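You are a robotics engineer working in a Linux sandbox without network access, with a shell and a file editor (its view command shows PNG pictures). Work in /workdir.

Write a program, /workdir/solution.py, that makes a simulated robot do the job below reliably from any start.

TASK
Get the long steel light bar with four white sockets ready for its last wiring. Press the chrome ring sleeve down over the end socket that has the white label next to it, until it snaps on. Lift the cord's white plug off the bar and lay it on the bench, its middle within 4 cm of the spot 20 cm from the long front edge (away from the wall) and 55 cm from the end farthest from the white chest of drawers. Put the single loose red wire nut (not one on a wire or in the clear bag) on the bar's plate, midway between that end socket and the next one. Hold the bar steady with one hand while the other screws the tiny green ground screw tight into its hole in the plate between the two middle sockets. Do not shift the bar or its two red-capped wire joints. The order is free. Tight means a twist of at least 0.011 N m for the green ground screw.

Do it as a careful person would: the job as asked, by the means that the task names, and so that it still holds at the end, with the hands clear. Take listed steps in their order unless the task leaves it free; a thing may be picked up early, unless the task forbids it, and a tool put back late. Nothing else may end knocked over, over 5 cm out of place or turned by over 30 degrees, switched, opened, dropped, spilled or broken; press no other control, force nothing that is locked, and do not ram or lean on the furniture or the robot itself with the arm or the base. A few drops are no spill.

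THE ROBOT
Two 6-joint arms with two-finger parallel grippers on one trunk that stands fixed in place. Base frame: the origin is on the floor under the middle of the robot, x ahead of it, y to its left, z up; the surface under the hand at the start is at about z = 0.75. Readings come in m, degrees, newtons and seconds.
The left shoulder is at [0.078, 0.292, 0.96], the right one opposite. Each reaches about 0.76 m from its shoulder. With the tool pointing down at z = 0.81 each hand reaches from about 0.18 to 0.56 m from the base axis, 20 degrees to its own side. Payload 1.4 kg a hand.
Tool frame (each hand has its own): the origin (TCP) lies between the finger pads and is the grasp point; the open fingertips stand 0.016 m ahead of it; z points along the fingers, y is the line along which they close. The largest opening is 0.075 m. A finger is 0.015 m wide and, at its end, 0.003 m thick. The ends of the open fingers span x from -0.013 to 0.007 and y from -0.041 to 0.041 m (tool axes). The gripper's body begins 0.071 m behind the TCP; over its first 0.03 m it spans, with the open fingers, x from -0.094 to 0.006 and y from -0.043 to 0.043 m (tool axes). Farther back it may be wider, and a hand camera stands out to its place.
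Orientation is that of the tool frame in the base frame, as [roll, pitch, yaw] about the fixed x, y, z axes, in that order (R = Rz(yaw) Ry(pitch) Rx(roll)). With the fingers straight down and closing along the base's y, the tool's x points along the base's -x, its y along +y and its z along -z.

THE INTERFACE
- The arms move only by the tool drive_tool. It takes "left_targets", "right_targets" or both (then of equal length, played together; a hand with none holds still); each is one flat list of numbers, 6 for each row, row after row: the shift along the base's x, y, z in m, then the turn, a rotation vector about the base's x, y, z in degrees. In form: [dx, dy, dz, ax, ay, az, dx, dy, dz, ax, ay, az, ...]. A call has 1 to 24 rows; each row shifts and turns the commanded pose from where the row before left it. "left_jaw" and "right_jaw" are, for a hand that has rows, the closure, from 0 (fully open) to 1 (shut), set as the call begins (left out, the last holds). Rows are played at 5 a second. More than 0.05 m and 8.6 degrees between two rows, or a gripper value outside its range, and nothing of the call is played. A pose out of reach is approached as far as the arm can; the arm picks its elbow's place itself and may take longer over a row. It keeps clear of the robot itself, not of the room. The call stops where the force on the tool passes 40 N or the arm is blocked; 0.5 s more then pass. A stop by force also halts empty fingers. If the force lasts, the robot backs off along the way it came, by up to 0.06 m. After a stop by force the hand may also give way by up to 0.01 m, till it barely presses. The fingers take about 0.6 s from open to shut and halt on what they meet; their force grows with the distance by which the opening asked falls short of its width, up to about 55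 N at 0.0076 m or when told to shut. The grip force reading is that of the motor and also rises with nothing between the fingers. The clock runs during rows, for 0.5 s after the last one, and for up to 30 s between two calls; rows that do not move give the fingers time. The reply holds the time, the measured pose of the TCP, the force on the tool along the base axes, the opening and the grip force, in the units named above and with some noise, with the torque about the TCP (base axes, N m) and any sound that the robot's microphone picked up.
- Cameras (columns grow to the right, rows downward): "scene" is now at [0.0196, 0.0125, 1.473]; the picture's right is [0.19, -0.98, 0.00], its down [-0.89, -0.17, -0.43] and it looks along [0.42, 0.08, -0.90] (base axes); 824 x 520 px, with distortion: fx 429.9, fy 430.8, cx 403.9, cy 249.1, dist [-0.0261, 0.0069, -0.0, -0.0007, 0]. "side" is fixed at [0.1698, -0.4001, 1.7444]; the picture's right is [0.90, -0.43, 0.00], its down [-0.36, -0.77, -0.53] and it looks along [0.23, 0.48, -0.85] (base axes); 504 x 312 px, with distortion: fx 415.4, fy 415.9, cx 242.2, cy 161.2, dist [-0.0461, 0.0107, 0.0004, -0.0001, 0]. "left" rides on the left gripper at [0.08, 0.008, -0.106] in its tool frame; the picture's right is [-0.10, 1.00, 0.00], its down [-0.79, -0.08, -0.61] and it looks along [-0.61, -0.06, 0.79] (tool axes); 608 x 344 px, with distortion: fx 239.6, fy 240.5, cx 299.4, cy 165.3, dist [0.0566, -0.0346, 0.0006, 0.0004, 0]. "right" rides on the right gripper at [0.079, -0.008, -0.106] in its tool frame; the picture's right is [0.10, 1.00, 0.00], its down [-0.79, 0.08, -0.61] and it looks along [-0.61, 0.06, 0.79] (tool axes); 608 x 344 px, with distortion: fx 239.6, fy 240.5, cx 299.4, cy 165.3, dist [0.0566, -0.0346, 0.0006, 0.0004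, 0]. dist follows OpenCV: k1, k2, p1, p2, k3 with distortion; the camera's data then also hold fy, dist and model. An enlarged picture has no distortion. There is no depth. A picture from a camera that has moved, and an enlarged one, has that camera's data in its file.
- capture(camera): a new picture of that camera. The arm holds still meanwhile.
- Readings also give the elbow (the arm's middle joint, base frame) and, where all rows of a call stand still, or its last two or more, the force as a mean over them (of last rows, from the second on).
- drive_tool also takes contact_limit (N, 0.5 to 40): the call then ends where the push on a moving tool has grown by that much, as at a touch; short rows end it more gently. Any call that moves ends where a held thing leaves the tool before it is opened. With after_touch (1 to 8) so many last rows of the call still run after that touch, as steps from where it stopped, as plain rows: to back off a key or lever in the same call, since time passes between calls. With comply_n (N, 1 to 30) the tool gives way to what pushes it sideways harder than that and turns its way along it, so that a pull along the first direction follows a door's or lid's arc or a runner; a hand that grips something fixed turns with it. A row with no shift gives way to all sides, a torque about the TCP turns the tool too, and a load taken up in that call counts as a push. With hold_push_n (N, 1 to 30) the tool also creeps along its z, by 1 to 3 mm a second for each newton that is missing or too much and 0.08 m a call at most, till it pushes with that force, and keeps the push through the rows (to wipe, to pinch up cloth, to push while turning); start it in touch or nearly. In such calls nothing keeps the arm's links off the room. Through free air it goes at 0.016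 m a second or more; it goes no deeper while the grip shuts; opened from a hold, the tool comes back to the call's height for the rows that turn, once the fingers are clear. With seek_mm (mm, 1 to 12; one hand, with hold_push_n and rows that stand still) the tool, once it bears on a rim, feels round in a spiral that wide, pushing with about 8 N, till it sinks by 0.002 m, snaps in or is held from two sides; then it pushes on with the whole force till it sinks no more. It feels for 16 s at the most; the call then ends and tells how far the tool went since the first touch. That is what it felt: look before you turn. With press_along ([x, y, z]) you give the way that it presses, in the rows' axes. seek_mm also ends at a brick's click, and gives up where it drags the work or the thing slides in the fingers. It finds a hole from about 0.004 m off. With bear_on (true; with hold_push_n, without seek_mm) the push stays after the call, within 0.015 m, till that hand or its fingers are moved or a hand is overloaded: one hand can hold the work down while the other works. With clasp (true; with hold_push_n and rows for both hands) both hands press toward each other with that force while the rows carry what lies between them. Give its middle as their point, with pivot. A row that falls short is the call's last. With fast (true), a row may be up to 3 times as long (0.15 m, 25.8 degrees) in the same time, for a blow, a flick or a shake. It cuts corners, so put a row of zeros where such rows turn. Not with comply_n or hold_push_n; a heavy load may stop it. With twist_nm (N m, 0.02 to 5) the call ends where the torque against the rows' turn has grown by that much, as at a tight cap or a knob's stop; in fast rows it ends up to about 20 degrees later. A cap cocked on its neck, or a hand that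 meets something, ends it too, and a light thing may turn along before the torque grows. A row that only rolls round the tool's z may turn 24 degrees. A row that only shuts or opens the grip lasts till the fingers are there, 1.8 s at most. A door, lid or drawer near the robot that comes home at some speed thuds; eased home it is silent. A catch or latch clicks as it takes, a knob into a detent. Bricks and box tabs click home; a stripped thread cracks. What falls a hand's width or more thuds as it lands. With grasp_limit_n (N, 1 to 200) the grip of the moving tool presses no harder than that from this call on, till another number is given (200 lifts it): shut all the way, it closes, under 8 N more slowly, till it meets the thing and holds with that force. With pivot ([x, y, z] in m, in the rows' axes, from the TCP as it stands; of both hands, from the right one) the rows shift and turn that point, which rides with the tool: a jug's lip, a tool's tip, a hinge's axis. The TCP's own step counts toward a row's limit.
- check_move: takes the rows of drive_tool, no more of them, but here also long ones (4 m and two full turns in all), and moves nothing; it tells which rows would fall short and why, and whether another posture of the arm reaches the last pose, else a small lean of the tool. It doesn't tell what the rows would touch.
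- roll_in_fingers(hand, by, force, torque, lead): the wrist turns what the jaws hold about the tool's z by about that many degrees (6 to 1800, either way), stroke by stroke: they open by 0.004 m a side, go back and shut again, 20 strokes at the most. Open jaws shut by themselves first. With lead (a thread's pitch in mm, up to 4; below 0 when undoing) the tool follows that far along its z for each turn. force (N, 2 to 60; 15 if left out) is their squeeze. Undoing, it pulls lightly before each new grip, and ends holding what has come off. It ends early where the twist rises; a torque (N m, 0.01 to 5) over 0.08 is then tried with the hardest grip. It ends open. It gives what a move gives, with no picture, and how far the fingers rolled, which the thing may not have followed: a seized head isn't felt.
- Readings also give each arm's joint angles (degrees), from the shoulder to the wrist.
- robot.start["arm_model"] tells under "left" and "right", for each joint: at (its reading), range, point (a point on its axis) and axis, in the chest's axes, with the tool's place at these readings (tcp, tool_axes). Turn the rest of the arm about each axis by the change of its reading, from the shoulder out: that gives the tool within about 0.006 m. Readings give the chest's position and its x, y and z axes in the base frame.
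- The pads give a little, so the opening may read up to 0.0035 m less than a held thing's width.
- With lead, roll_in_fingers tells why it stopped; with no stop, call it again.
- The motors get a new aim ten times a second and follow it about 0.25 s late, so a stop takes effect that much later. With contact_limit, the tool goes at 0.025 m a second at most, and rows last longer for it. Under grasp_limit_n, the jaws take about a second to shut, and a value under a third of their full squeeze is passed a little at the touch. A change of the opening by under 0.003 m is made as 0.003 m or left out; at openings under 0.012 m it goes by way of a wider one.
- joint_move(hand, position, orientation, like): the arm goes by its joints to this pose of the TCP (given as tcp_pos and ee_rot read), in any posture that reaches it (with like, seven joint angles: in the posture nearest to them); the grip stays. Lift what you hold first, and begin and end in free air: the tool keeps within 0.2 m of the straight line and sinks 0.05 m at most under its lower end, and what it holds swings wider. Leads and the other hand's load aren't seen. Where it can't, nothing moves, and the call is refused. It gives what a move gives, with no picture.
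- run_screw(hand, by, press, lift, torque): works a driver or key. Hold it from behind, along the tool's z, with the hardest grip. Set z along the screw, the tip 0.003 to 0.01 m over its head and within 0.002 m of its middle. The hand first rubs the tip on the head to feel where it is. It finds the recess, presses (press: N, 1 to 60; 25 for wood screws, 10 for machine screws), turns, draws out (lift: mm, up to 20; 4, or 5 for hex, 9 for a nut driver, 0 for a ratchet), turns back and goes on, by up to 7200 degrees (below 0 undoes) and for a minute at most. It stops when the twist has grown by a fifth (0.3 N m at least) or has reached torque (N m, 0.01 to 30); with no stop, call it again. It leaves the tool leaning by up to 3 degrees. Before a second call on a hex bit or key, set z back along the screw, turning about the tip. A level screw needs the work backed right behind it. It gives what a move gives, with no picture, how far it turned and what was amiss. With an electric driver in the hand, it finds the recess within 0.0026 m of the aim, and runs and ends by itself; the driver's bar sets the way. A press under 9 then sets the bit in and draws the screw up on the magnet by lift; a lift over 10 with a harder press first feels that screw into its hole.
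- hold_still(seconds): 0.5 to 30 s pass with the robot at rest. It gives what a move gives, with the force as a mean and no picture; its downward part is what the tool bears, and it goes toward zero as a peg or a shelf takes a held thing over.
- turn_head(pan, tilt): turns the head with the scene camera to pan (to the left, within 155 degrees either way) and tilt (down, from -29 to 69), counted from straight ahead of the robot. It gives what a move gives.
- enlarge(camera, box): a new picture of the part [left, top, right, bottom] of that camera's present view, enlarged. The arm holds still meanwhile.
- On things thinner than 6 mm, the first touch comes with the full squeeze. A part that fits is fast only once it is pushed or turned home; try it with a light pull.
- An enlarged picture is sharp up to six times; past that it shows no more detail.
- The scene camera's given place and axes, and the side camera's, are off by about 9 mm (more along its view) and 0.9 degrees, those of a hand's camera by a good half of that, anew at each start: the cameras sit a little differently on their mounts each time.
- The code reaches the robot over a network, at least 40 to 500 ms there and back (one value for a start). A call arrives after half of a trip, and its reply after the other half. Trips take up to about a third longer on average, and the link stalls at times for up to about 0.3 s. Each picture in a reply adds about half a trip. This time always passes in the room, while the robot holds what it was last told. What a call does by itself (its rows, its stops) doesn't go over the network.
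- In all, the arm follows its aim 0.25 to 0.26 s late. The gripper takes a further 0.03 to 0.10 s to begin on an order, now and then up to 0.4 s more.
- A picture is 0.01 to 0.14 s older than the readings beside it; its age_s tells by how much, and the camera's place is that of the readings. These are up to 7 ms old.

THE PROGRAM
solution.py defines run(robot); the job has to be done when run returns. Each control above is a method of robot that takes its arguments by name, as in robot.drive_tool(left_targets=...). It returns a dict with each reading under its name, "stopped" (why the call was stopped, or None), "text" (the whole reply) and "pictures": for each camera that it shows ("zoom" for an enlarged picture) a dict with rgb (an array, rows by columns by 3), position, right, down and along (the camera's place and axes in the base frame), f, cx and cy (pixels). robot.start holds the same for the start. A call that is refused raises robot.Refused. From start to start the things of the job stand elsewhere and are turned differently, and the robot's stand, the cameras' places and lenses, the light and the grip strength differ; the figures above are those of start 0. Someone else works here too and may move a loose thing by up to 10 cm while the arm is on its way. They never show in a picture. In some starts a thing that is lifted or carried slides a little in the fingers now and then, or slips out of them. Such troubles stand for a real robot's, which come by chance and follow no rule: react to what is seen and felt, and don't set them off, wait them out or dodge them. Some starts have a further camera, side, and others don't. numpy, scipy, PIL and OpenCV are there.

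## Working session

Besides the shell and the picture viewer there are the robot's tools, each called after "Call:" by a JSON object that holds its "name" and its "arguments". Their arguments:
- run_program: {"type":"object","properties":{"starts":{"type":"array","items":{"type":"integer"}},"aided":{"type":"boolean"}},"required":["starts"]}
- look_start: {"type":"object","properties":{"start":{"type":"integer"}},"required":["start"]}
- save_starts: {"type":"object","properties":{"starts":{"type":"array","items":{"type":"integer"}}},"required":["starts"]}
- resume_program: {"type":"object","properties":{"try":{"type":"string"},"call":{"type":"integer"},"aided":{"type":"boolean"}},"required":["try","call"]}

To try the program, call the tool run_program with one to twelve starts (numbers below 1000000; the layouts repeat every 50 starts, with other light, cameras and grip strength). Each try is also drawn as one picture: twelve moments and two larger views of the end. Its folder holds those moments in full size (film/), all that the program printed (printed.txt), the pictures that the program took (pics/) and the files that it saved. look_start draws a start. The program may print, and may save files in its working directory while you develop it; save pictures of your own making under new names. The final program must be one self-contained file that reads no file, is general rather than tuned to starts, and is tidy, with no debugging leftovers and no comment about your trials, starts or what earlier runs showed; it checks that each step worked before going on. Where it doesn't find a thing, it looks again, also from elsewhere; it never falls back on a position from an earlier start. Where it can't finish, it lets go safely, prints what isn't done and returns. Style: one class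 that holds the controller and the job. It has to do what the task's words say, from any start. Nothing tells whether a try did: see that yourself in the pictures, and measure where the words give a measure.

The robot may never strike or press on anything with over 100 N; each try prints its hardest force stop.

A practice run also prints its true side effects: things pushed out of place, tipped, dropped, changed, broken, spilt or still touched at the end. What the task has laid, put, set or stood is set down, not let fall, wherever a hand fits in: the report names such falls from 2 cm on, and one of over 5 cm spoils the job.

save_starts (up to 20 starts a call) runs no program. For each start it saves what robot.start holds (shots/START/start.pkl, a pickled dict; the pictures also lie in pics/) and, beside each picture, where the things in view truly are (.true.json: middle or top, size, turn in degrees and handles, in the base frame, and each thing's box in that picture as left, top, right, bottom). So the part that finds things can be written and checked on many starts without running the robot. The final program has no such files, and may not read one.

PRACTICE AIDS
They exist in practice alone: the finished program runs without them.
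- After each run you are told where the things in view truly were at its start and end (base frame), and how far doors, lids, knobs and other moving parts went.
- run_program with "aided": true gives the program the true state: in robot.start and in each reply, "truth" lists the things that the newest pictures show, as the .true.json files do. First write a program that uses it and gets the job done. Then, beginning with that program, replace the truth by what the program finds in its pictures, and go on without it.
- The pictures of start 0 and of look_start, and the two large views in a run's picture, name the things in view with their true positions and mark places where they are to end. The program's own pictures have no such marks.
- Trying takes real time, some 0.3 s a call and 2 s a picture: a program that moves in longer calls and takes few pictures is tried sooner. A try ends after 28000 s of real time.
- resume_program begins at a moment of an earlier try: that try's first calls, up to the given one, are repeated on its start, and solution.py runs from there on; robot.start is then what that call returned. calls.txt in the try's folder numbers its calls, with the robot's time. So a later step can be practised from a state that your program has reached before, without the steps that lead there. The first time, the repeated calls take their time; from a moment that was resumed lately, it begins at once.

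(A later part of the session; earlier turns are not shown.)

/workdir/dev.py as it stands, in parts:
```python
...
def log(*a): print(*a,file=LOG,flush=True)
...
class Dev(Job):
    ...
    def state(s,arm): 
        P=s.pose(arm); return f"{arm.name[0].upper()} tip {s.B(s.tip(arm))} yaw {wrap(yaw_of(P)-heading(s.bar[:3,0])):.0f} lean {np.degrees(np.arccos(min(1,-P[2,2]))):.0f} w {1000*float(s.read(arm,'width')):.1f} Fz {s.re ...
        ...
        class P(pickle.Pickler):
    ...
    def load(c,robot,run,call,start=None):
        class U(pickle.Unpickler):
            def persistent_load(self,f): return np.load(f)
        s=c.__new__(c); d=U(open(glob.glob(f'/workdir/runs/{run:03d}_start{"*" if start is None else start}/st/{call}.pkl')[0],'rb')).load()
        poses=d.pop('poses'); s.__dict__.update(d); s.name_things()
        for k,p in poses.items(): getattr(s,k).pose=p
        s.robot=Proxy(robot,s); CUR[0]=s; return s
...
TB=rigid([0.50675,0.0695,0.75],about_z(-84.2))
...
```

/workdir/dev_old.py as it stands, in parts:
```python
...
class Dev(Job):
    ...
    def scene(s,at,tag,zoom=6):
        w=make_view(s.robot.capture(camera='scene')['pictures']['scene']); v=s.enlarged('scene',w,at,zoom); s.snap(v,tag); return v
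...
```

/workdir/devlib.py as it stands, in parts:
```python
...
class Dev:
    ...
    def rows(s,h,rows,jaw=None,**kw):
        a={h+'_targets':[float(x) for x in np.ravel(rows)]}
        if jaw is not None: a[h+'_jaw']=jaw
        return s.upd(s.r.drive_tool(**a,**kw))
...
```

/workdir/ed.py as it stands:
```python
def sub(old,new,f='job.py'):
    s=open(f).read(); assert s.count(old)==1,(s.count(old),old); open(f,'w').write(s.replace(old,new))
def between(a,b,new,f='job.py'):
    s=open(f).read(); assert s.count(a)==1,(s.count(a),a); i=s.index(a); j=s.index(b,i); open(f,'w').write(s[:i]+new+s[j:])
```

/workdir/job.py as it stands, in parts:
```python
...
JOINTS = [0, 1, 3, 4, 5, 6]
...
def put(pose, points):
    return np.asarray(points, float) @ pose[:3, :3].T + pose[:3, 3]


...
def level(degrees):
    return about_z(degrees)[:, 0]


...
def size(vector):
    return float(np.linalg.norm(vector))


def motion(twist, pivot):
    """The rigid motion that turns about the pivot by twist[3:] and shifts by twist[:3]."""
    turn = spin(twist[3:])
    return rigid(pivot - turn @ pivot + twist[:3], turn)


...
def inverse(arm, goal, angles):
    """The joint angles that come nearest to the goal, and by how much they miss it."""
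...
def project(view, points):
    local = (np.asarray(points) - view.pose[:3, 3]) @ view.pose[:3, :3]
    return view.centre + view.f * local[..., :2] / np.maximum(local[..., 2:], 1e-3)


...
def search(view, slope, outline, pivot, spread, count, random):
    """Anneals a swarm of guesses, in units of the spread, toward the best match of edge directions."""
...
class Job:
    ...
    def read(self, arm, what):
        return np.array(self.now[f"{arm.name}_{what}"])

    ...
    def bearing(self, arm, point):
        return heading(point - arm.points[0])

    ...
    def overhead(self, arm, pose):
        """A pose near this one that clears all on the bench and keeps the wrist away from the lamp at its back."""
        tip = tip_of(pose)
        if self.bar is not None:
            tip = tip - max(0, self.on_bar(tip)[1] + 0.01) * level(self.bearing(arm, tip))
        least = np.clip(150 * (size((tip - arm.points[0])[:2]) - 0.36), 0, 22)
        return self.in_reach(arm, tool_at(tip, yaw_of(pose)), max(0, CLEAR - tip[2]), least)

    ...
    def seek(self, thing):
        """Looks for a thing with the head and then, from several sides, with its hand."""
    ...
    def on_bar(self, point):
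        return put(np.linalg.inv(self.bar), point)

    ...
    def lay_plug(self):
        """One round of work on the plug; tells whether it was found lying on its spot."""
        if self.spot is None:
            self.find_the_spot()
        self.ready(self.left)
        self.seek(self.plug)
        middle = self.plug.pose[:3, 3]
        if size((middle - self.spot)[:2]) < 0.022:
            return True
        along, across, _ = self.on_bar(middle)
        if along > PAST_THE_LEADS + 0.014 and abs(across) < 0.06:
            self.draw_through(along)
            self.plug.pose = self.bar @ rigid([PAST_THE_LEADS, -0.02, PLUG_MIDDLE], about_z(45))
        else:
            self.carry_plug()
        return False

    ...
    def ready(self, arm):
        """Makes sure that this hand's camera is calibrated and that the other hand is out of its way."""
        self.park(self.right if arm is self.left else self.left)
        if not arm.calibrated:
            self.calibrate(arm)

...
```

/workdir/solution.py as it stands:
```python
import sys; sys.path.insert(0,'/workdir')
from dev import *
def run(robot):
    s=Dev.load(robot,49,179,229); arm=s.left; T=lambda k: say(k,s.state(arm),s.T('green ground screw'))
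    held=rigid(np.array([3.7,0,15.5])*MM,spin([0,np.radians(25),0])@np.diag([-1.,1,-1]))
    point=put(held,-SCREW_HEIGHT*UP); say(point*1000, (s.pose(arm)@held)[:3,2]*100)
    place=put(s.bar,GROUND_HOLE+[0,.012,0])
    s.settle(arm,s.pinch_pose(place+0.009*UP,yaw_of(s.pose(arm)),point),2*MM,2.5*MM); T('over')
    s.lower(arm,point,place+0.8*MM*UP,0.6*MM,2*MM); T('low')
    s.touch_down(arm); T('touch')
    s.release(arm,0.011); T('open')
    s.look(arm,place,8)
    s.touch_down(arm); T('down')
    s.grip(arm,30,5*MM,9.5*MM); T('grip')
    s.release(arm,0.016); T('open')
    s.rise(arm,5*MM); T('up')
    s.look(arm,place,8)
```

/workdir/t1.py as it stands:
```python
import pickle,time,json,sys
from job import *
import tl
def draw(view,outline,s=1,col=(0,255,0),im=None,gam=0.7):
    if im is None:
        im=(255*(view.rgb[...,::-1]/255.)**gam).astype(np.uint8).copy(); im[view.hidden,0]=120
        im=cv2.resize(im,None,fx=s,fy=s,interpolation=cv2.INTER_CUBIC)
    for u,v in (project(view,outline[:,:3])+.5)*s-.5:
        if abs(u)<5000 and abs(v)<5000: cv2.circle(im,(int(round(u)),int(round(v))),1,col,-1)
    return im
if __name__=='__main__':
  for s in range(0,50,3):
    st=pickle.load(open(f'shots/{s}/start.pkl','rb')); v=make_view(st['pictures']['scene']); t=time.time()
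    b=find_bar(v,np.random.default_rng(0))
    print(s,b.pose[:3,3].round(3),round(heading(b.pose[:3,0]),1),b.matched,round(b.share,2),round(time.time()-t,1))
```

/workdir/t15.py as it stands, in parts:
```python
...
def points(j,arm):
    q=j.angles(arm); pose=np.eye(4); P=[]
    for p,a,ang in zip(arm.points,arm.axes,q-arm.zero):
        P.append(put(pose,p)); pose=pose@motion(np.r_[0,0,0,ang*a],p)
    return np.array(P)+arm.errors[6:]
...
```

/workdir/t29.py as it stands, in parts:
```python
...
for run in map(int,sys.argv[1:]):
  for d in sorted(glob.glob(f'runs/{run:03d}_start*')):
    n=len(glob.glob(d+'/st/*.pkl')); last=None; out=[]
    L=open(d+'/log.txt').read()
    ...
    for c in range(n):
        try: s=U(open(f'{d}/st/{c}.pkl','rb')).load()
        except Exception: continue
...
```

```bash
cd /workdir; for d in runs/04[789]_*; do echo -n "$(basename $d) "; grep -m1 -B1 "^< seek" $d/log.txt | tr '\n' ' ' | sed -E 's/.*plug ([0-9]+ [0-9.]+ \[[^]]*\] yaw -?[0-9]+).*truth(.*)/\1 \2/' | cut -c1-70 | tr '\n' ' '; grep -m1 "^< close_in" $d/log.txt | sed -E 's/.*(at \[.*)/\1/' | cut -c1-90; done
```

```text
047_start10 86 0.55 [106.  -10.2   8.4] yaw 54  [([107, -12, 10], -121.0, 90)]  at [-28.4 -20.1   9.8] truth [([-27, -19, 10], -127.0, 90)]
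047_start11 86 0.55 [106.3 -10.2   8.5] yaw 54  [([107, -12, 10], -121.0, 90)]  at [-25.9 -17.9   8.8] truth [([-26, -19, 10], -127.0, 90)]
047_start17 69 0.44 [106.7 -10.2   8.6] yaw 55  [([107, -12, 10], -121.0, 90)]  at [-28.3 -16.3   8.4] truth [([-30, -19, 10], -127.0, 90)]
047_start23 82 0.53 [106.  -10.2   8.4] yaw 54  [([107, -12, 10], -121.0, 90)]  at [-24.1 -18.7   9.4] truth [([-24, -20, 10], -128.0, 90)]
047_start31 82 0.53 [107.1 -10.2   8.5] yaw 53  [([107, -12, 10], -121.0, 90)]  at [-28.  -17.6   8.7] truth [([-29, -20, 10], -128.0, 90)]
047_start34 77 0.49 [106.4 -10.    8.5] yaw 54  [([107, -12, 10], -121.0, 90)]  at [-25.4 -18.9   9.1] truth [([-25, -20, 10], -128.0, 90)]
047_start40 81 0.52 [106.6 -10.4   8.5] yaw 54  [([107, -12, 10], -121.0, 90)]  at [-25.1 -18.9   8.3] truth [([-26, -20, 10], -129.0, 90)]
047_start45 82 0.53 [107.1 -10.5   8.5] yaw 51  [([107, -12, 10], -121.0, 90)]  at [-25.8 -18.6   9.4] truth [([-26, -19, 10], -128.0, 90)]
047_start46 74 0.47 [118.3   4.7   7.2] yaw -119  [([107, -12, 10], -121.0, 90)]  at [-37.8 -17.4   7.4] truth [([-39, -20, 10], -127.0, 90)]
047_start8 77 0.49 [106.5 -10.    8.6] yaw 54  [([107, -12, 10], -121.0, 90)]  at [-26.5 -19.1   9.2] truth [([-26, -20, 10], -128.0, 90)]
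048_start14 048_start15 77 0.49 [106.9  -9.9   8.5] yaw 54  [([107, -12, 10], -121.0, 90)]  at [-25.8 -18.8   8.4] truth [([-26, -20, 10], -129.0, 90)]
048_start16 86 0.55 [106.5 -10.3   8.5] yaw 54  [([107, -12, 10], -121.0, 90)]  at [-22.7 -19.6   9.3] truth [([-23, -21, 10], -129.0, 90)]
048_start18 76 0.49 [106.3 -10.1   8.6] yaw 54  [([108, -12, 10], -121.0, 90)]  at [-25.3 -15.6   7.4] truth [([-24, -18, 10], -127.0, 90)]
048_start19 85 0.54 [106.5 -10.5   8.6] yaw 54  [([107, -12, 10], -121.0, 90)]  at [-26.  -14.6   7.9] truth [([-26, -16, 10], -128.0, 90)]
048_start20 69 0.44 [106.5 -10.    8.4] yaw 55  [([107, -12, 10], -121.0, 90)]  at [-26.  -19.6   9.8] truth [([-26, -20, 10], -129.0, 90)]
048_start21 76 0.49 [106.7 -10.4   8.5] yaw 54  [([107, -12, 10], -121.0, 90)]  at [-25.5 -18.    8.9] truth [([-26, -19, 10], -127.0, 90)]
048_start22 86 0.55 [106.5 -10.5   8.6] yaw 54  [([108, -12, 10], -121.0, 90)]  at [-25.3 -19.7   8.9] truth [([-25, -21, 10], -130.0, 90)]
048_start24 91 0.58 [106.2 -10.3   8.5] yaw 54  [([107, -12, 10], -121.0, 90)]  at [-24.1 -18.1   7.7] truth [([-25, -20, 10], -128.0, 90)]
048_start26 87 0.56 [106.5 -10.4   8.6] yaw 54  [([107, -12, 10], -121.0, 90)]  at [-24.9 -20.    8.9] truth [([-25, -21, 10], -130.0, 90)]
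048_start27 75 0.48 [107.2 -10.3   8.5] yaw 51  [([107, -12, 10], -121.0, 90)]  at [-24.4 -17.    8.2] truth [([-24, -18, 10], -128.0, 90)]
048_start45 73 0.47 [106.2 -10.1   8.6] yaw 53  [([107, -12, 10], -121.0, 90)]  at [-24.8 -17.8   8. ] truth [([-26, -20, 10], -128.0, 90)]
049_start128 77 0.49 [106.7 -10.4   8.5] yaw 54  [([107, -12, 10], -121.0, 90)]  at [-26.3 -20.    9.1] truth [([-25, -19, 10], -127.0, 90)]
049_start14 77 0.49 [106.5 -10.    8.6] yaw 54  [([107, -12, 10], -121.0, 90)]  at [-24.7 -18.6   8.2] truth [([-25, -20, 10], -128.0, 90)]
049_start15 69 0.44 [125.7  25.2   9. ] yaw -112  [([107, -12, 10], -121.0, 90)]  < close_in @49-67 RAISED Failed('the left hand is held up')
049_start229 85 0.54 [106.5 -10.4   8.6] yaw 54  [([107, -12, 10], -121.0, 90)]  at [-27.9 -19.1   9.6] truth [([-28, -20, 10], -128.0, 90)]
049_start330 86 0.55 [106.1 -10.2   8.5] yaw 54  [([107, -12, 10], -121.0, 90)]  at [-25.8 -18.9   8.3] truth [([-26, -20, 10], -129.0, 90)]
049_start432 80 0.51 [106.5 -10.4   8.5] yaw 54  [([107, -12, 10], -121.0, 90)]  at [-25.3 -19.3   8.2] truth [([-26, -21, 10], -129.0, 90)]
049_start45 75 0.48 [106.3  -9.9   8.4] yaw 54  [([107, -12, 10], -121.0, 90)]  at [-27.6 -17.8   8.1] truth [([-28, -20, 10], -128.0, 90)]
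049_start533 77 0.49 [106.2 -10.4   8.6] yaw 54  [([107, -12, 10], -121.0, 90)]  at [-24.2 -18.9   9.1] truth [([-24, -20, 10], -128.0, 90)]
049_start635 82 0.53 [106.5 -10.2   8.5] yaw 53  [([107, -12, 10], -121.0, 90)]  at [-24.6 -18.8   8.6] truth [([-25, -20, 10], -128.0, 90)]
049_start736 74 0.47 [106.5  -9.9   8.5] yaw 54  [([107, -12, 10], -121.0, 90)]  at [-27.2 -16.7   8.6] truth [([-27, -18, 10], -126.0, 90)]
049_start837 76 0.49 [106.6 -10.6   8.6] yaw 54  [([107, -12, 10], -121.0, 90)]  at [-26.3 -18.7   8.7] truth [([-27, -20, 10], -132.0, 90)]
049_start938 75 0.48 [106.9 -10.5   8.5] yaw 54  [([107, -12, 10], -121.0, 90)]  at [-24.1 -18.7   8.8] truth [([-24, -20, 10], -129.0, 90)]
```

```bash
cd /workdir; python - <<'E'
import cv2,glob,pickle,numpy as np
from dev import *
ims=[]
for d in ('049_start15','047_start46','047_start17','048_start20'):
    f=sorted(glob.glob(f'runs/{d}/d*_plug.pkl'))[0]; v,bar=pickle.load(open(f,'rb'))
    u,w=project(v,put(bar,[.11,0,.008])).astype(int)
    a=v.rgb[w-60:w+60,u-75:u+75,::-1]; b=cv2.imread(f[:-3]+'jpg')[w-60:w+60,u-75:u+75]
    ims.append(cv2.resize(np.vstack([a,b]),None,fx=2,fy=2,interpolation=cv2.INTER_CUBIC))
cv2.imwrite('v/a.png',np.hstack(ims))
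E
```

```text
(no output)
```

View /workdir/v/a.png

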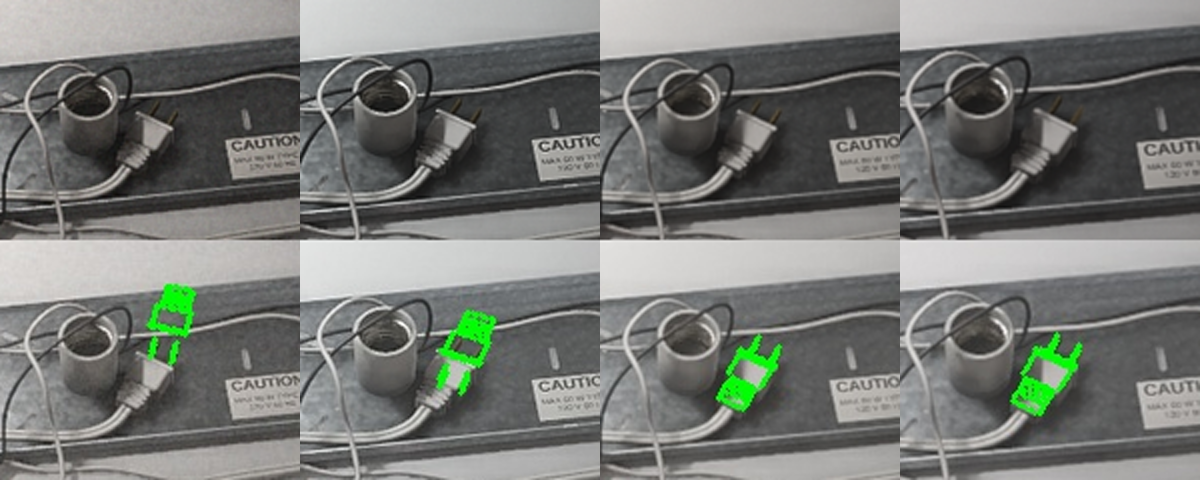

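```bash
cd /workdir; python - <<'E'
import glob,re,numpy as np
bad=0;n=0;M=[]
for f in sorted(glob.glob('runs/04[789]_*/log.txt')):
    L=open(f).read().split('\n'); first=True
    for i,l in enumerate(L):
        if l.startswith('< seek') and ' plug ' in L[i-1]:
            if first: first=False; continue
            m=re.search(r'at \[(.*?)\] truth \[\(\[(.*?)\]',l)
            if not m: continue
            a=np.array(m[1].split(),float); t=np.array(m[2].split(','),float); n+=1
            M.append(tuple(map(float,re.search(r'plug (\d+) ([\d.]+)',L[i-1]).groups())))
            if np.linalg.norm((a-t)[:2])>6: print(f[5:18],L[i-1],t)
print(n,np.percentile(M,[0,5,50],axis=0))
E
```

```text
71 [[ 85.     0.54]
 [ 92.     0.59]
 [103.     0.66]]
```

```bash
cd /workdir; python - <<'E'
from ed import *
sub('''        self.ready(self.left)
        self.seek(self.plug)
        middle =''','''        self.ready(self.left)
        if self.plug.pose is None:
            self.seek(self.plug)  # The wide look is too coarse to tell which way round the plug lies.
        self.seek(self.plug)
        middle =''')
E
cp job.py solution.py; python -c "import solution"
```

```text
(no output)
```

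Call:
{"name": "run_program", "arguments": {"starts": [1039,1141,1242,1343]}}

```text
start 1039: the program ran to its end; ended at 1151 s after 574 calls; force stops 0; side effects: none; picture: runs/053_start1039/film.png
truly, at the start (base frame, m): fourth lampholder middle [0.529, -0.097, 0.767], turned to 0.0 degrees (shut -2.0, open 2.0); extension cord plug middle [0.506, 0.012, 0.76], turned -121.0 degrees; bench top top [0.46, -0.06, 0.75], turned -90.0 degrees; spare wire nut middle [0.37, -0.062, 0.762], turned 16.0 degrees; light bar last gap top [0.514, -0.026, 0.752], turned -84.0 degrees; vanity light bar middle [0.507, 0.119, 0.76], turned -84.0 degrees; second lampholder middle [0.499, 0.192, 0.767], turned to 0.0 degrees (shut -2.0, open 2.0); wire nut middle [0.428, 0.118, 0.757], turned -127.0 degrees; first lampholder middle [0.485, 0.336, 0.767], turned to 0.0 degrees (shut -2.0, open 2.0); black wire splice middle [0.437, 0.112, 0.757], turned -127.0 degrees; wire nut middle [0.418, 0.094, 0.757], turned -152.0 degrees; white wire splice middle [0.423, 0.085, 0.757], turned -152.0 degrees; white lead middle [0.494, 0.066, 0.78]; black lead middle [0.501, 0.062, 0.784]; live cord tail middle [0.447, 0.051, 0.753]; neutral cord tail middle [0.431, 0.035, 0.753]
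truly, at the end (base frame, m): fourth lampholder middle [0.529, -0.097, 0.767], turned to -0.0 degrees (shut -2.0, open 2.0); extension cord plug middle [0.304, 0.242, 0.758], turned 153.0 degrees; bench top top [0.46, -0.06, 0.75], turned -90.0 degrees; spare wire nut middle [0.521, -0.026, 0.764], turned 9.0 degrees; light bar last gap top [0.514, -0.025, 0.752], turned -84.0 degrees; vanity light bar middle [0.507, 0.12, 0.76], turned -84.0 degrees; globe bulb middle [0.473, 0.501, 0.791], turned -92.0 degrees; blister pack lid middle [0.509, 0.471, 0.812], turned -2.0 degrees; globe bulb middle [0.509, 0.441, 0.791], turned 88.0 degrees; bulb blister pack middle [0.509, 0.471, 0.771], turned -2.0 degrees; plug-in lampholder middle [0.49, -0.595, 0.803], turned -90.0 degrees; first lampholder middle [0.486, 0.336, 0.767], turned to -0.0 degrees (shut -2.0, open 2.0); battery cap middle [0.574, -0.477, 0.759], turned 99.0 degrees; outlet tester middle [0.578, -0.391, 0.763], turned -107.0 degrees; power block switch middle [0.49, -0.692, 0.794], turned to -12.0 degrees (shut -12.0, open 12.0); voltage pen middle [0.585, -0.55, 0.759], turned 99.0 degrees
truly, parts that move: fourth lampholder turns from -2 (shut) to 2 (open) degrees: 0 at the start, 0 to 0 on the way, -0 at the end; second lampholder turns from -2 (shut) to 2 (open) degrees: 0 at the start, 0 to 0 on the way, -0 at the end; first lampholder turns from -2 (shut) to 2 (open) degrees: 0 at the start, 0 to 0 on the way, -0 at the end; reset button slides from 0 (shut) to 3 (open) mm: -0 at the start, -0 to -0 on the way, -0 at the end; power block switch turns from -12 (shut) to 12 (open) degrees: -12 at the start, -12 to -12 on the way, -12 at the end; third lampholder turns from -2 (shut) to 2 (open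) degrees: 0 at the start, 0 to 0 on the way, -0 at the end

start 1141: the program ran to its end; ended at 952 s after 509 calls; force stops 0; side effects: none; picture: runs/053_start1141/film.png
truly, at the start (base frame, m): fourth lampholder middle [0.529, -0.147, 0.767], turned to 0.0 degrees (shut -2.0, open 2.0); extension cord plug middle [0.506, -0.038, 0.76], turned -121.0 degrees; bench top top [0.46, -0.11, 0.75], turned -90.0 degrees; spare wire nut middle [0.354, -0.136, 0.762], turned 30.0 degrees; light bar last gap top [0.514, -0.076, 0.752], turned -84.0 degrees; vanity light bar middle [0.507, 0.069, 0.76], turned -84.0 degrees; plug-in lampholder middle [0.49, -0.645, 0.803], turned -90.0 degrees; reset button middle [0.48, -0.684, 0.792], slid to -0.0 (shut 0.0, open 0.003); wire nut middle [0.418, 0.044, 0.757], turned -152.0 degrees; wire nut middle [0.428, 0.068, 0.757], turned -127.0 degrees; white wire splice middle [0.423, 0.035, 0.757], turned -152.0 degrees; black wire splice middle [0.437, 0.062, 0.757], turned -127.0 degrees; neutral cord tail middle [0.431, -0.015, 0.753]; white lead middle [0.494, 0.016, 0.78]; live cord tail middle [0.447, 0.001, 0.753]; black lead middle [0.501, 0.012, 0.784]
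truly, at the end (base frame, m): fourth lampholder middle [0.53, -0.147, 0.767], turned to -0.0 degrees (shut -2.0, open 2.0); extension cord plug middle [0.309, 0.201, 0.758], turned 148.0 degrees; bench top top [0.46, -0.11, 0.75], turned -90.0 degrees; spare wire nut middle [0.521, -0.076, 0.764], turned 27.0 degrees; light bar last gap top [0.514, -0.075, 0.752], turned -84.0 degrees; vanity light bar middle [0.508, 0.07, 0.76], turned -84.0 degrees; globe bulb middle [0.473, 0.451, 0.791], turned -92.0 degrees; blister pack lid middle [0.509, 0.421, 0.812], turned -2.0 degrees; globe bulb middle [0.509, 0.391, 0.791], turned 88.0 degrees; bulb blister pack middle [0.509, 0.421, 0.771], turned -2.0 degrees; first lampholder middle [0.486, 0.286, 0.767], turned to -0.0 degrees (shut -2.0, open 2.0); plug-in lampholder middle [0.49, -0.645, 0.803], turned -90.0 degrees; outlet tester middle [0.578, -0.441, 0.763], turned -107.0 degrees; battery cap middle [0.574, -0.527, 0.759], turned 99.0 degrees; desk lamp swivel middle [0.676, 0.502, 1.062], turned to 1.0 degrees (shut -60.0, open 60.0); desk lamp arm middle [0.657, 0.374, 1.119], turned to -0.0 degrees (shut 0.0, open 40.0)
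truly, parts that move: fourth lampholder turns from -2 (shut) to 2 (open) degrees: 0 at the start, 0 to 0 on the way, -0 at the end; reset button slides from 0 (shut) to 3 (open) mm: -0 at the start, -0 to -0 on the way, -0 at the end; power block switch turns from -12 (shut) to 12 (open) degrees: -12 at the start, -12 to -12 on the way, -12 at the end; first lampholder turns from -2 (shut) to 2 (open) degrees: 0 at the start, 0 to 0 on the way, -0 at the end; second lampholder turns from -2 (shut) to 2 (open) degrees: 0 at the start, 0 to 0 on the way, -0 at the end; third lampholder turns from -2 (shut) to 2 (open) degrees: 0 at the start, 0 to 0 on the way, -0 at the end; desk lamp swivel turns from -60 (shut) to 60 (open) degrees: 1 at the start, 1 to 1 on the way, 1 at the end; desk lamp arm turns from 0 (shut) to 40 (open) degrees: -0 at the start, -0 to -0 on the way, -0 at the end

start 1242: the program ran to its end; ended at 1124 s after 567 calls; force stops 0; side effects: none; picture: runs/053_start1242/film.png
truly, at the start (base frame, m): fourth lampholder middle [0.529, -0.147, 0.767], turned to 0.0 degrees (shut -2.0, open 2.0); extension cord plug middle [0.506, -0.038, 0.76], turned -121.0 degrees; bench top top [0.46, -0.11, 0.75], turned -90.0 degrees; spare wire nut middle [0.372, -0.141, 0.762], turned -172.0 degrees; light bar last gap top [0.514, -0.076, 0.752], turned -84.0 degrees; vanity light bar middle [0.507, 0.069, 0.76], turned -84.0 degrees; wire nut middle [0.428, 0.068, 0.757], turned -127.0 degrees; wire nut middle [0.418, 0.044, 0.757], turned -152.0 degrees; second lampholder middle [0.499, 0.142, 0.767], turned to 0.0 degrees (shut -2.0, open 2.0); white lead middle [0.494, 0.016, 0.78]; live cord tail middle [0.447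, 0.001, 0.753]; neutral cord tail middle [0.431, -0.015, 0.753]; black lead middle [0.501, 0.012, 0.784]; first lampholder middle [0.485, 0.286, 0.767], turned to 0.0 degrees (shut -2.0, open 2.0); third lampholder middle [0.514, -0.003, 0.767], turned to 0.0 degrees (shut -2.0, open 2.0); split cord end middle [0.438, -0.062, 0.752], turned -90.0 degrees
truly, at the end (base frame, m): fourth lampholder middle [0.528, -0.148, 0.767], turned to -0.0 degrees (shut -2.0, open 2.0); extension cord plug middle [0.309, 0.197, 0.758], turned 149.0 degrees; bench top top [0.46, -0.11, 0.75], turned -90.0 degrees; spare wire nut middle [0.519, -0.076, 0.764], turned -176.0 degrees; light bar last gap top [0.513, -0.077, 0.752], turned -85.0 degrees; vanity light bar middle [0.508, 0.069, 0.76], turned -85.0 degrees; globe bulb middle [0.473, 0.451, 0.791], turned -92.0 degrees; blister pack lid middle [0.509, 0.421, 0.812], turned -2.0 degrees; globe bulb middle [0.509, 0.391, 0.791], turned 88.0 degrees; bulb blister pack middle [0.509, 0.421, 0.771], turned -2.0 degrees; first lampholder middle [0.488, 0.285, 0.767], turned to -0.0 degrees (shut -2.0, open 2.0); outlet tester middle [0.578, -0.441, 0.763], turned -107.0 degrees; battery cap middle [0.574, -0.527, 0.759], turned 99.0 degrees; voltage pen middle [0.585, -0.6, 0.759], turned 99.0 degrees; desk lamp arm middle [0.655, 0.374, 1.119], turned to -0.0 degrees (shut 0.0, open 40.0); desk lamp swivel middle [0.676, 0.502, 1.062], turned to 0.0 degrees (shut -60.0, open 60.0)
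truly, parts that move: fourth lampholder turns from -2 (shut) to 2 (open) degrees: 0 at the start, 0 to 0 on the way, -0 at the end; second lampholder turns from -2 (shut) to 2 (open) degrees: 0 at the start, 0 to 0 on the way, -0 at the end; first lampholder turns from -2 (shut) to 2 (open) degrees: 0 at the start, 0 to 0 on the way, -0 at the end; third lampholder turns from -2 (shut) to 2 (open) degrees: 0 at the start, 0 to 0 on the way, -0 at the end; reset button slides from 0 (shut) to 3 (open) mm: -0 at the start, -0 to -0 on the way, -0 at the end; test button slides from 0 (shut) to 3 (open) mm: -0 at the start, -0 to -0 on the way, -0 at the end; desk lamp arm turns from 0 (shut) to 40 (open) degrees: -0 at the start, -0 to -0 on the way, -0 at the end; desk lamp swivel turns from -60 (shut) to 60 (open) degrees: 0 at the start, 0 to 0 on the way, 0 at the end

start 1343: the program ran to its end; ended at 1306 s after 628 calls; force stops 0; side effects: none; picture: runs/053_start1343/film.png
truly, at the start (base frame, m): fourth lampholder middle [0.529, -0.197, 0.767], turned to 0.0 degrees (shut -2.0, open 2.0); extension cord plug middle [0.506, -0.088, 0.76], turned -121.0 degrees; bench top top [0.46, -0.16, 0.75], turned -90.0 degrees; spare wire nut middle [0.351, -0.139, 0.762], turned -5.0 degrees; light bar last gap top [0.514, -0.126, 0.752], turned -84.0 degrees; vanity light bar middle [0.507, 0.019, 0.76], turned -84.0 degrees; wire nut middle [0.428, 0.018, 0.757], turned -127.0 degrees; wire nut middle [0.418, -0.006, 0.757], turned -152.0 degrees; black wire splice middle [0.437, 0.012, 0.757], turned -127.0 degrees; plug-in lampholder middle [0.49, -0.695, 0.803], turned -90.0 degrees; white wire splice middle [0.423, -0.015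, 0.757], turned -152.0 degrees; second lampholder middle [0.499, 0.092, 0.767], turned to 0.0 degrees (shut -2.0, open 2.0); reset button middle [0.48, -0.734, 0.792], slid to -0.0 (shut 0.0, open 0.003); white lead middle [0.494, -0.034, 0.78]; live cord tail middle [0.447, -0.049, 0.753]; black lead middle [0.501, -0.038, 0.784]
truly, at the end (base frame, m): fourth lampholder middle [0.528, -0.198, 0.767], turned to 0.0 degrees (shut -2.0, open 2.0); extension cord plug middle [0.305, 0.145, 0.758], turned 143.0 degrees; bench top top [0.46, -0.16, 0.75], turned -90.0 degrees; spare wire nut middle [0.521, -0.127, 0.764], turned -2.0 degrees; light bar last gap top [0.514, -0.126, 0.752], turned -85.0 degrees; vanity light bar middle [0.509, 0.019, 0.76], turned -85.0 degrees; globe bulb middle [0.473, 0.401, 0.791], turned -92.0 degrees; blister pack lid middle [0.509, 0.371, 0.812], turned -2.0 degrees; globe bulb middle [0.509, 0.341, 0.791], turned 88.0 degrees; bulb blister pack middle [0.509, 0.371, 0.771], turned -2.0 degrees; first lampholder middle [0.49, 0.235, 0.767], turned to 0.0 degrees (shut -2.0, open 2.0); outlet tester middle [0.578, -0.491, 0.763], turned -107.0 degrees; battery cap middle [0.574, -0.577, 0.759], turned 99.0 degrees; desk lamp swivel middle [0.676, 0.452, 1.062], turned to 1.2 degrees (shut -60.0, open 60.0); chrome socket sleeve middle [0.528, -0.198, 0.783], turned -78.0 degrees; desk lamp arm middle [0.658, 0.324, 1.119], turned to -0.1 degrees (shut 0.0, open 40.0)
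truly, parts that move: fourth lampholder turns from -2 (shut) to 2 (open) degrees: 0 at the start, 0 to 0 on the way, 0 at the end; second lampholder turns from -2 (shut) to 2 (open) degrees: 0 at the start, 0 to 0 on the way, 0 at the end; reset button slides from 0 (shut) to 3 (open) mm: -0 at the start, -0 to -0 on the way, -0 at the end; power block switch turns from -12 (shut) to 12 (open) degrees: -12 at the start, -12 to -12 on the way, -12 at the end; desk lamp swivel turns from -60 (shut) to 60 (open) degrees: 0 at the start, 0 to 1.2 on the way, 1.2 at the end; first lampholder turns from -2 (shut) to 2 (open) degrees: 0 at the start, 0 to 0 on the way, 0 at the end; third lampholder turns from -2 (shut) to 2 (open) degrees: 0 at the start, 0 to 0 on the way, 0 at the end; desk lamp arm turns from 0 (shut) to 40 (open) degrees: -0.1 at the start, -0.1 to -0.1 on the way, -0.1 at the end
```

```bash
cd /workdir; cp job.py job_v7.py; ls runs/053_start1343 runs/053_start1343/film; cat runs/053_*/printed.txt; grep -n "twist_nm" runs/053_start1343/calls.txt | tail -3 | cut -c1-200; for d in runs/053_*; do grep -c twist_nm $d/calls.txt; done
```

```text
runs/053_start1343:
calls.txt
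film
film.png
pics
printed.txt
solution.py

runs/053_start1343/film:
00_0s.png
01_49s.png
02_87s.png
03_148s.png
04_211s.png
05_327s.png
06_453s.png
07_653s.png
08_764s.png
09_942s.png
10_1103s.png
11_1306s.png
0
0
0
0
```

View /workdir/runs/053_start1343/film.png

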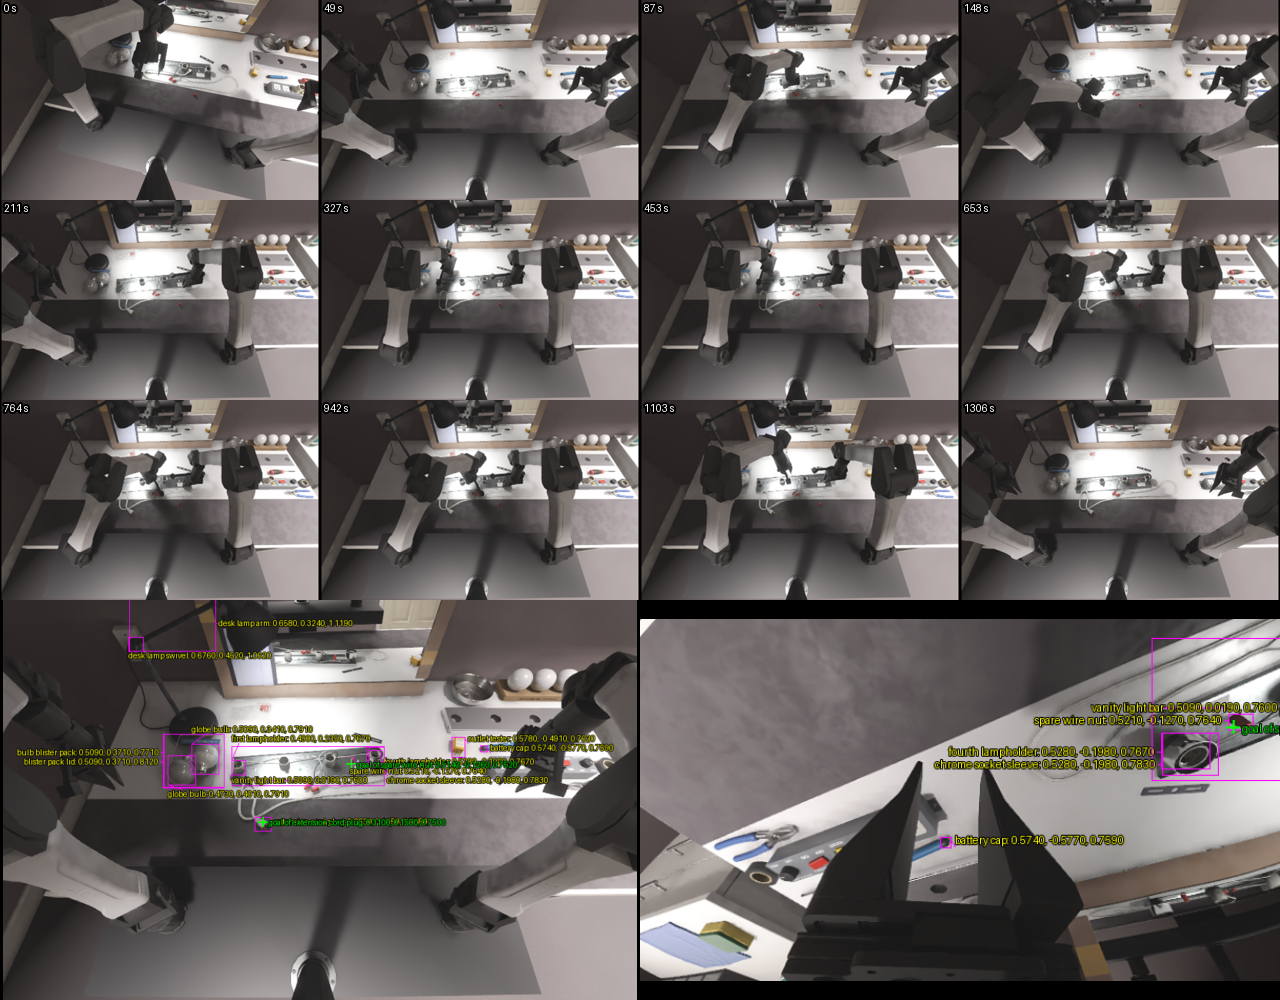

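```bash
cd /workdir; head -20 runs/053_start1343/calls.txt | cut -c1-150; wc runs/053_start1343/calls.txt; ls runs/053_start1343/pics | wc -l;  ls runs/053_start1343/pics | head -5; python - <<'E'
import json,glob
t=json.load(open(glob.glob('shots/2/pics/*scene.true.json')[0])); t=t if isinstance(t,list) else t.get('things',t)
for st in range(50):
  for f in glob.glob(f'shots/{st}/pics/*.true.json'):
    t=json.load(open(f)); t=t if isinstance(t,list) else t.get('things',t)
    for x in t:
        if 'lamp' in x['name'] and 'holder' not in x['name'] and st<14: print(st,{k:v for k,v in x.items() if k not in('box',)})
E
```

```text
1 4.2 s drive_tool
2 7.5 s drive_tool
3 9.0 s turn_head
4 9.3 s capture
5 22.5 s enlarge
6 25.5 s turn_head
7 25.9 s capture
8 29.1 s turn_head
9 29.5 s capture
10 32.2 s turn_head
11 36.3 s drive_tool
12 36.7 s enlarge
13 37.4 s capture
14 42.0 s drive_tool
15 42.4 s enlarge
16 49.4 s enlarge
17 56.2 s drive_tool
18 59.1 s drive_tool
19 59.5 s capture
20 60.5 s enlarge
  628  2512 14206 runs/053_start1343/calls.txt
164
000_left.json
000_left.png
000_right.json
000_right.png
000_scene.json
```

```bash
cd /workdir; cat > t31.py <<'E'
import sys,re
from dev import *
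class U(pickle.Unpickler):
    def persistent_load(self,f): return None
# distance of the left wrist / forearm from the lamp shade
for run in map(int,sys.argv[1:]):
  for d in sorted(glob.glob(f'runs/{run:03d}_start*')):
    n=len(glob.glob(d+'/st/*.pkl')); rows=[]
    L=open(d+'/log.txt').read()
    marks=[(int(m[2]),m[1]) for m in re.finditer(r'^> (\w+) @(\d+)',L,re.M)]
    for c in range(6,n):
        try: s=U(open(f'{d}/st/{c}.pkl','rb')).load()
        except Exception: continue
        if s['bar'] is None: continue
        a=s['left']; shade=np.array([.635,.195,1.107])+(s['bar'][:3,3]-[.507,.0695,.75])
        q=inverse(a,a.reading,np.radians(s['now']['left_joint angles'])[JOINTS])[0]
        pose=np.eye(4); P=[]
        for p,ax,an in zip(a.points,a.axes,q-a.zero):
            P.append(put(pose,p)); pose=pose@motion(np.r_[0,0,0,an*ax],p)
        pts=np.vstack([np.linspace(P[k],P[k+1],12) for k in (2,3,4)])
        dist=np.linalg.norm(pts-shade,axis=1); rows.append((dist.min(),c,[m for k,m in marks if k<c][-1],(pts[dist.argmin()]-shade)*1000))
    if rows:
        best={}
        for r in sorted(rows,key=lambda r:r[0]): best.setdefault(r[2],r)
        print(d[5:],(s['bar'][:2,3]*100).round(),[(round(r[0]*1000),r[1],r[2]) for r in list(best.values())[:3]],list(best.values())[0][3])
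E
python t31.py 47 48 | cut -c1-200
```

```text
047_start10 [50. 12.] [(121, 101, 'close_in'), (148, 402, 'press_sleeve'), (165, 45, 'seek')] [-106.1   37.4  -43.8]
047_start11 [49. 10.] [(107, 97, 'close_in'), (126, 408, 'press_sleeve'), (147, 44, 'seek')] [-80.6  49.2 -50.4]
047_start17 [50.  1.] [(110, 112, 'close_in'), (130, 443, 'press_sleeve'), (154, 56, 'seek')] [-88.1  44.1 -49.9]
047_start23 [55. 12.] [(127, 109, 'close_in'), (163, 429, 'press_sleeve'), (171, 11, 'calibrate')] [ -75.9   15.6 -100.8]
047_start31 [51.  2.] [(127, 107, 'close_in'), (157, 391, 'press_sleeve'), (164, 11, 'calibrate')] [-77.5  23.9 -98.2]
047_start34 [56. 11.] [(130, 106, 'close_in'), (165, 407, 'press_sleeve'), (168, 11, 'calibrate')] [ -76.1   26.1 -101.8]
047_start40 [56.  6.] [(128, 110, 'close_in'), (149, 427, 'press_sleeve'), (165, 11, 'calibrate')] [-76.3  32.5 -97.2]
047_start45 [56. 12.] [(168, 18, 'calibrate'), (185, 53, 'seek'), (190, 57, 'close_in')] [-157.   -42.3  -43.9]
047_start46 [56.  7.] [(132, 109, 'close_in'), (163, 413, 'press_sleeve'), (169, 11, 'calibrate')] [ -74.5   25.7 -106.3]
047_start8 [58. 10.] [(147, 119, 'close_in'), (165, 10, 'calibrate'), (180, 407, 'press_sleeve')] [ -82.9   48.5 -110.7]
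048_start15 [52.  6.] [(138, 98, 'close_in'), (154, 203, 'start_screw'), (161, 388, 'press_sleeve')] [-115.8   54.7  -52.5]
048_start16 [51.  9.] [(127, 93, 'close_in'), (141, 164, 'start_screw'), (161, 11, 'calibrate')] [-120.4    8.9  -37.8]
048_start18 [52. 12.] [(132, 106, 'close_in'), (146, 188, 'start_screw'), (162, 18, 'calibrate')] [-123.    19.7  -42.4]
048_start19 [50.  9.] [(109, 97, 'close_in'), (135, 238, 'start_screw'), (157, 489, 'press_sleeve')] [-98.3  10.5 -45.9]
048_start20 [51.  6.] [(132, 103, 'close_in'), (143, 165, 'start_screw'), (156, 405, 'press_sleeve')] [ -75.    36.4 -102.8]
048_start21 [51.  7.] [(116, 105, 'close_in'), (141, 184, 'start_screw'), (145, 430, 'press_sleeve')] [-96.2  40.4 -49.8]
048_start22 [49.  6.] [(97, 99, 'close_in'), (122, 413, 'press_sleeve'), (130, 177, 'start_screw')] [-73.2  34.6 -52.6]
048_start24 [51. 13.] [(117, 100, 'close_in'), (140, 157, 'start_screw'), (165, 11, 'calibrate')] [-104.2   12.2  -52.5]
048_start26 [50.  8.] [(111, 109, 'close_in'), (135, 165, 'start_screw'), (151, 416, 'press_sleeve')] [-99.8  22.2 -42.1]
048_start27 [52. 13.] [(133, 99, 'close_in'), (146, 200, 'start_screw'), (162, 11, 'calibrate')] [ -85.2   -1.8 -102.6]
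048_start45 [56. 12.] [(135, 106, 'close_in'), (154, 167, 'start_screw'), (155, 414, 'press_sleeve')] [-84.7  37.8 -97.9]
```

```bash
cd /workdir; python - <<'E'
from dev import *
class R: start={}
for run,st,cs in((47,46,range(106,114)),(48,22,range(97,103))):
  for c in cs:
    j=Dev.load(R,run,c,st); a=j.left; q=inverse(a,a.reading,np.radians(j.now['left_joint angles'])[JOINTS])[0]
    pose=np.eye(4); P=[]
    for p,ax,an in zip(a.points,a.axes,q-a.zero):
        P.append(put(pose,p)); pose=pose@motion(np.r_[0,0,0,an*ax],p)
    print(c,j.state(a),[(j.on_bar(p)*1000).round().astype(int).tolist() for p in P[2:]])
print((np.linalg.inv(TB)@[.635,.195,1.107,1])*1000)
E
```

```text
106 L tip [-400.4 -214.2  197.9] yaw 113 lean 1 w 42.3 Fz -0.9 [[-321, -401, 468], [-424, -171, 451], [-440, -135, 377], [-423, -171, 342]]
107 L tip [-400.4 -214.2  197.9] yaw 113 lean 1 w 42.3 Fz -0.9 [[-321, -401, 468], [-424, -171, 451], [-440, -135, 377], [-423, -171, 342]]
108 L tip [-165.9   -8.5  119.8] yaw 75 lean 18 w 15.3 Fz -0.7 [[-243, -291, 417], [-180, -51, 375], [-164, 9, 318], [-170, -16, 272]]
109 L tip [-141.5   82.8   45.9] yaw 75 lean 25 w 15.3 Fz 0.7 [[-225, -228, 340], [-160, 11, 295], [-142, 77, 246], [-147, 57, 197]]
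110 L tip [-141.    82.1   44.8] yaw 75 lean 25 w 15.3 Fz 0.7 [[-225, -228, 340], [-160, 11, 295], [-142, 77, 246], [-147, 57, 197]]
111 L tip [-141.    82.1   44.8] yaw 75 lean 25 w 15.3 Fz 0.7 [[-225, -228, 340], [-160, 11, 295], [-142, 77, 246], [-147, 57, 197]]
112 L tip [-140.8   87.7   37.4] yaw 75 lean 26 w 15.3 Fz 1.9 [[-225, -225, 335], [-161, 14, 287], [-143, 80, 239], [-148, 61, 190]]
113 L tip [-140.8   86.7   29.5] yaw 75 lean 26 w 15.3 Fz 2.3 [[-225, -225, 334], [-161, 13, 279], [-143, 79, 231], [-148, 60, 182]]
97 L tip [-392.1 -150.6  201.6] yaw 114 lean 1 w 42.2 Fz -0.6 [[-313, -317, 463], [-409, -85, 451], [-423, -51, 375], [-407, -89, 342]]
98 L tip [-392.1 -150.6  201.6] yaw 114 lean 1 w 42.2 Fz -0.6 [[-313, -317, 463], [-409, -85, 451], [-423, -51, 375], [-407, -89, 342]]
99 L tip [-165.5  -11.2  117.1] yaw 75 lean 7 w 15.4 Fz 0.2 [[-226, -211, 403], [-164, 31, 369], [-153, 74, 298], [-162, 38, 260]]
100 L tip [-140.8   87.7   49.3] yaw 74 lean 26 w 15.4 Fz 2.0 [[-220, -184, 371], [-161, 48, 291], [-145, 111, 238], [-150, 89, 190]]
101 L tip [-140.5   86.6   43.3] yaw 74 lean 26 w 15.4 Fz 2.0 [[-220, -184, 371], [-161, 48, 291], [-145, 111, 238], [-150, 89, 190]]
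102 L tip [-140.5   86.6   43.3] yaw 74 lean 26 w 15.4 Fz 2.0 [[-220, -184, 371], [-161, 48, 291], [-145, 111, 238], [-150, 89, 190]]
[-111.9  140.3  357.  1000. ]
```

```bash
cd /workdir
python - <<'E'
from ed import *
sub('''        least = np.clip(150 * (size((tip - arm.points[0])[:2]) - 0.36), 0, 22)
''','''        lean = np.degrees(np.arcsin(pose[:3, 2] @ level(self.bearing(arm, tip))))
        least = np.clip(max(150 * (size((tip - arm.points[0])[:2]) - 0.36), lean), 0, 25)
''')
E
sed -n '/^> screw_in @1021/,$p' runs/049_start229/log.txt | grep "screw\|speck" | head -12 | cut -c1-170; cat t24.py | head -20; ls runs/049_start229/*screw.pkl | tr '\n' ' ' | sed 's#runs/049_start229/##g'
```

```text
> screw_in @1021 
> seek @1021 ground screw
  speck#121 [-30.7   3.9   6. ]
> pick_screw @1024 
> close_in @1024 ground screw
  speck#123 [-30.5   4.3   6. ]
  speck#125 [-30.4   4.4   6. ]
  fit#126 screw 40 0.4 [-33.    0.9   4.5] yaw 88 tilt 0
< measure_screw @1036-1037 None L tip [-27.5   8.7  15. ] yaw 59 lean 25 w 15.8 Fz 2.2 
< pick_screw @1024-1037 RAISED Slipped("the screw isn't standing between the fingers")
< screw_in @1021-1037 RAISED Slipped("the screw isn't standing between the fingers")
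> screw_in @1044 
import sys,glob,json,time
from job import *
from t1 import draw
import tl
def load(f):
    p=json.load(open(f[:-4]+'.json')); p['rgb']=cv2.imread(f)[...,::-1].copy()
    if 'dist' in p: p['dist']=np.array(p['dist'],float)
    return make_view(p)
if __name__=='__main__':
  rnd=np.random.default_rng(0); ims=[]
  for a,b in (('005','006'),('012','013'),('016','017'),('020','021')):
    v=load(f'runs/048_start14/pics/{a}_scene.png'); z=load(f'runs/048_start14/pics/{b}_zoom.png'); z.pose=v.pose
    r=find_bar(v,rnd); print(a,r.pose[:3,3].round(3),round(heading(r.pose[:3,0]),1),r.matched,round(r.share,2))
    poses=[r.pose@rigid(turn=about_z(w)) for w in (0,180)]
    best=best_fit(z,bar_outline,poses,np.diag([2,2,5,15,15,8])*MM,rnd,6000,1)
    print('  ',best.pose[:3,3].round(3),round(heading(best.pose[:3,0]),1),best.matched,round(best.share,2))
    ims.append(draw(z,bar_outline(best.pose,z)))
    grid=level_grid((0.5,0),(0.4,0.7),2*MM,BENCH+SOCKET_TOP)
    rings=np.clip(ring_response(v,grid,[16*MM]),0,0.5)
    ims.append(cv2.resize(np.rot90((rings*510).astype(np.uint8),1)[:, ::-1].copy(),(824,470)))
d032_screw.pkl d033_screw.pkl d034_screw.pkl d035_screw.pkl d036_screw.pkl d037_screw.pkl d039_screw.pkl d055_screw.pkl d071_screw.pkl d078_screw.pkl d094_screw.pkl d104_screw.pkl d126_screw.pkl d133_screw.pkl d143_screw.pkl d150_screw.pkl d157_screw.pkl 
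```

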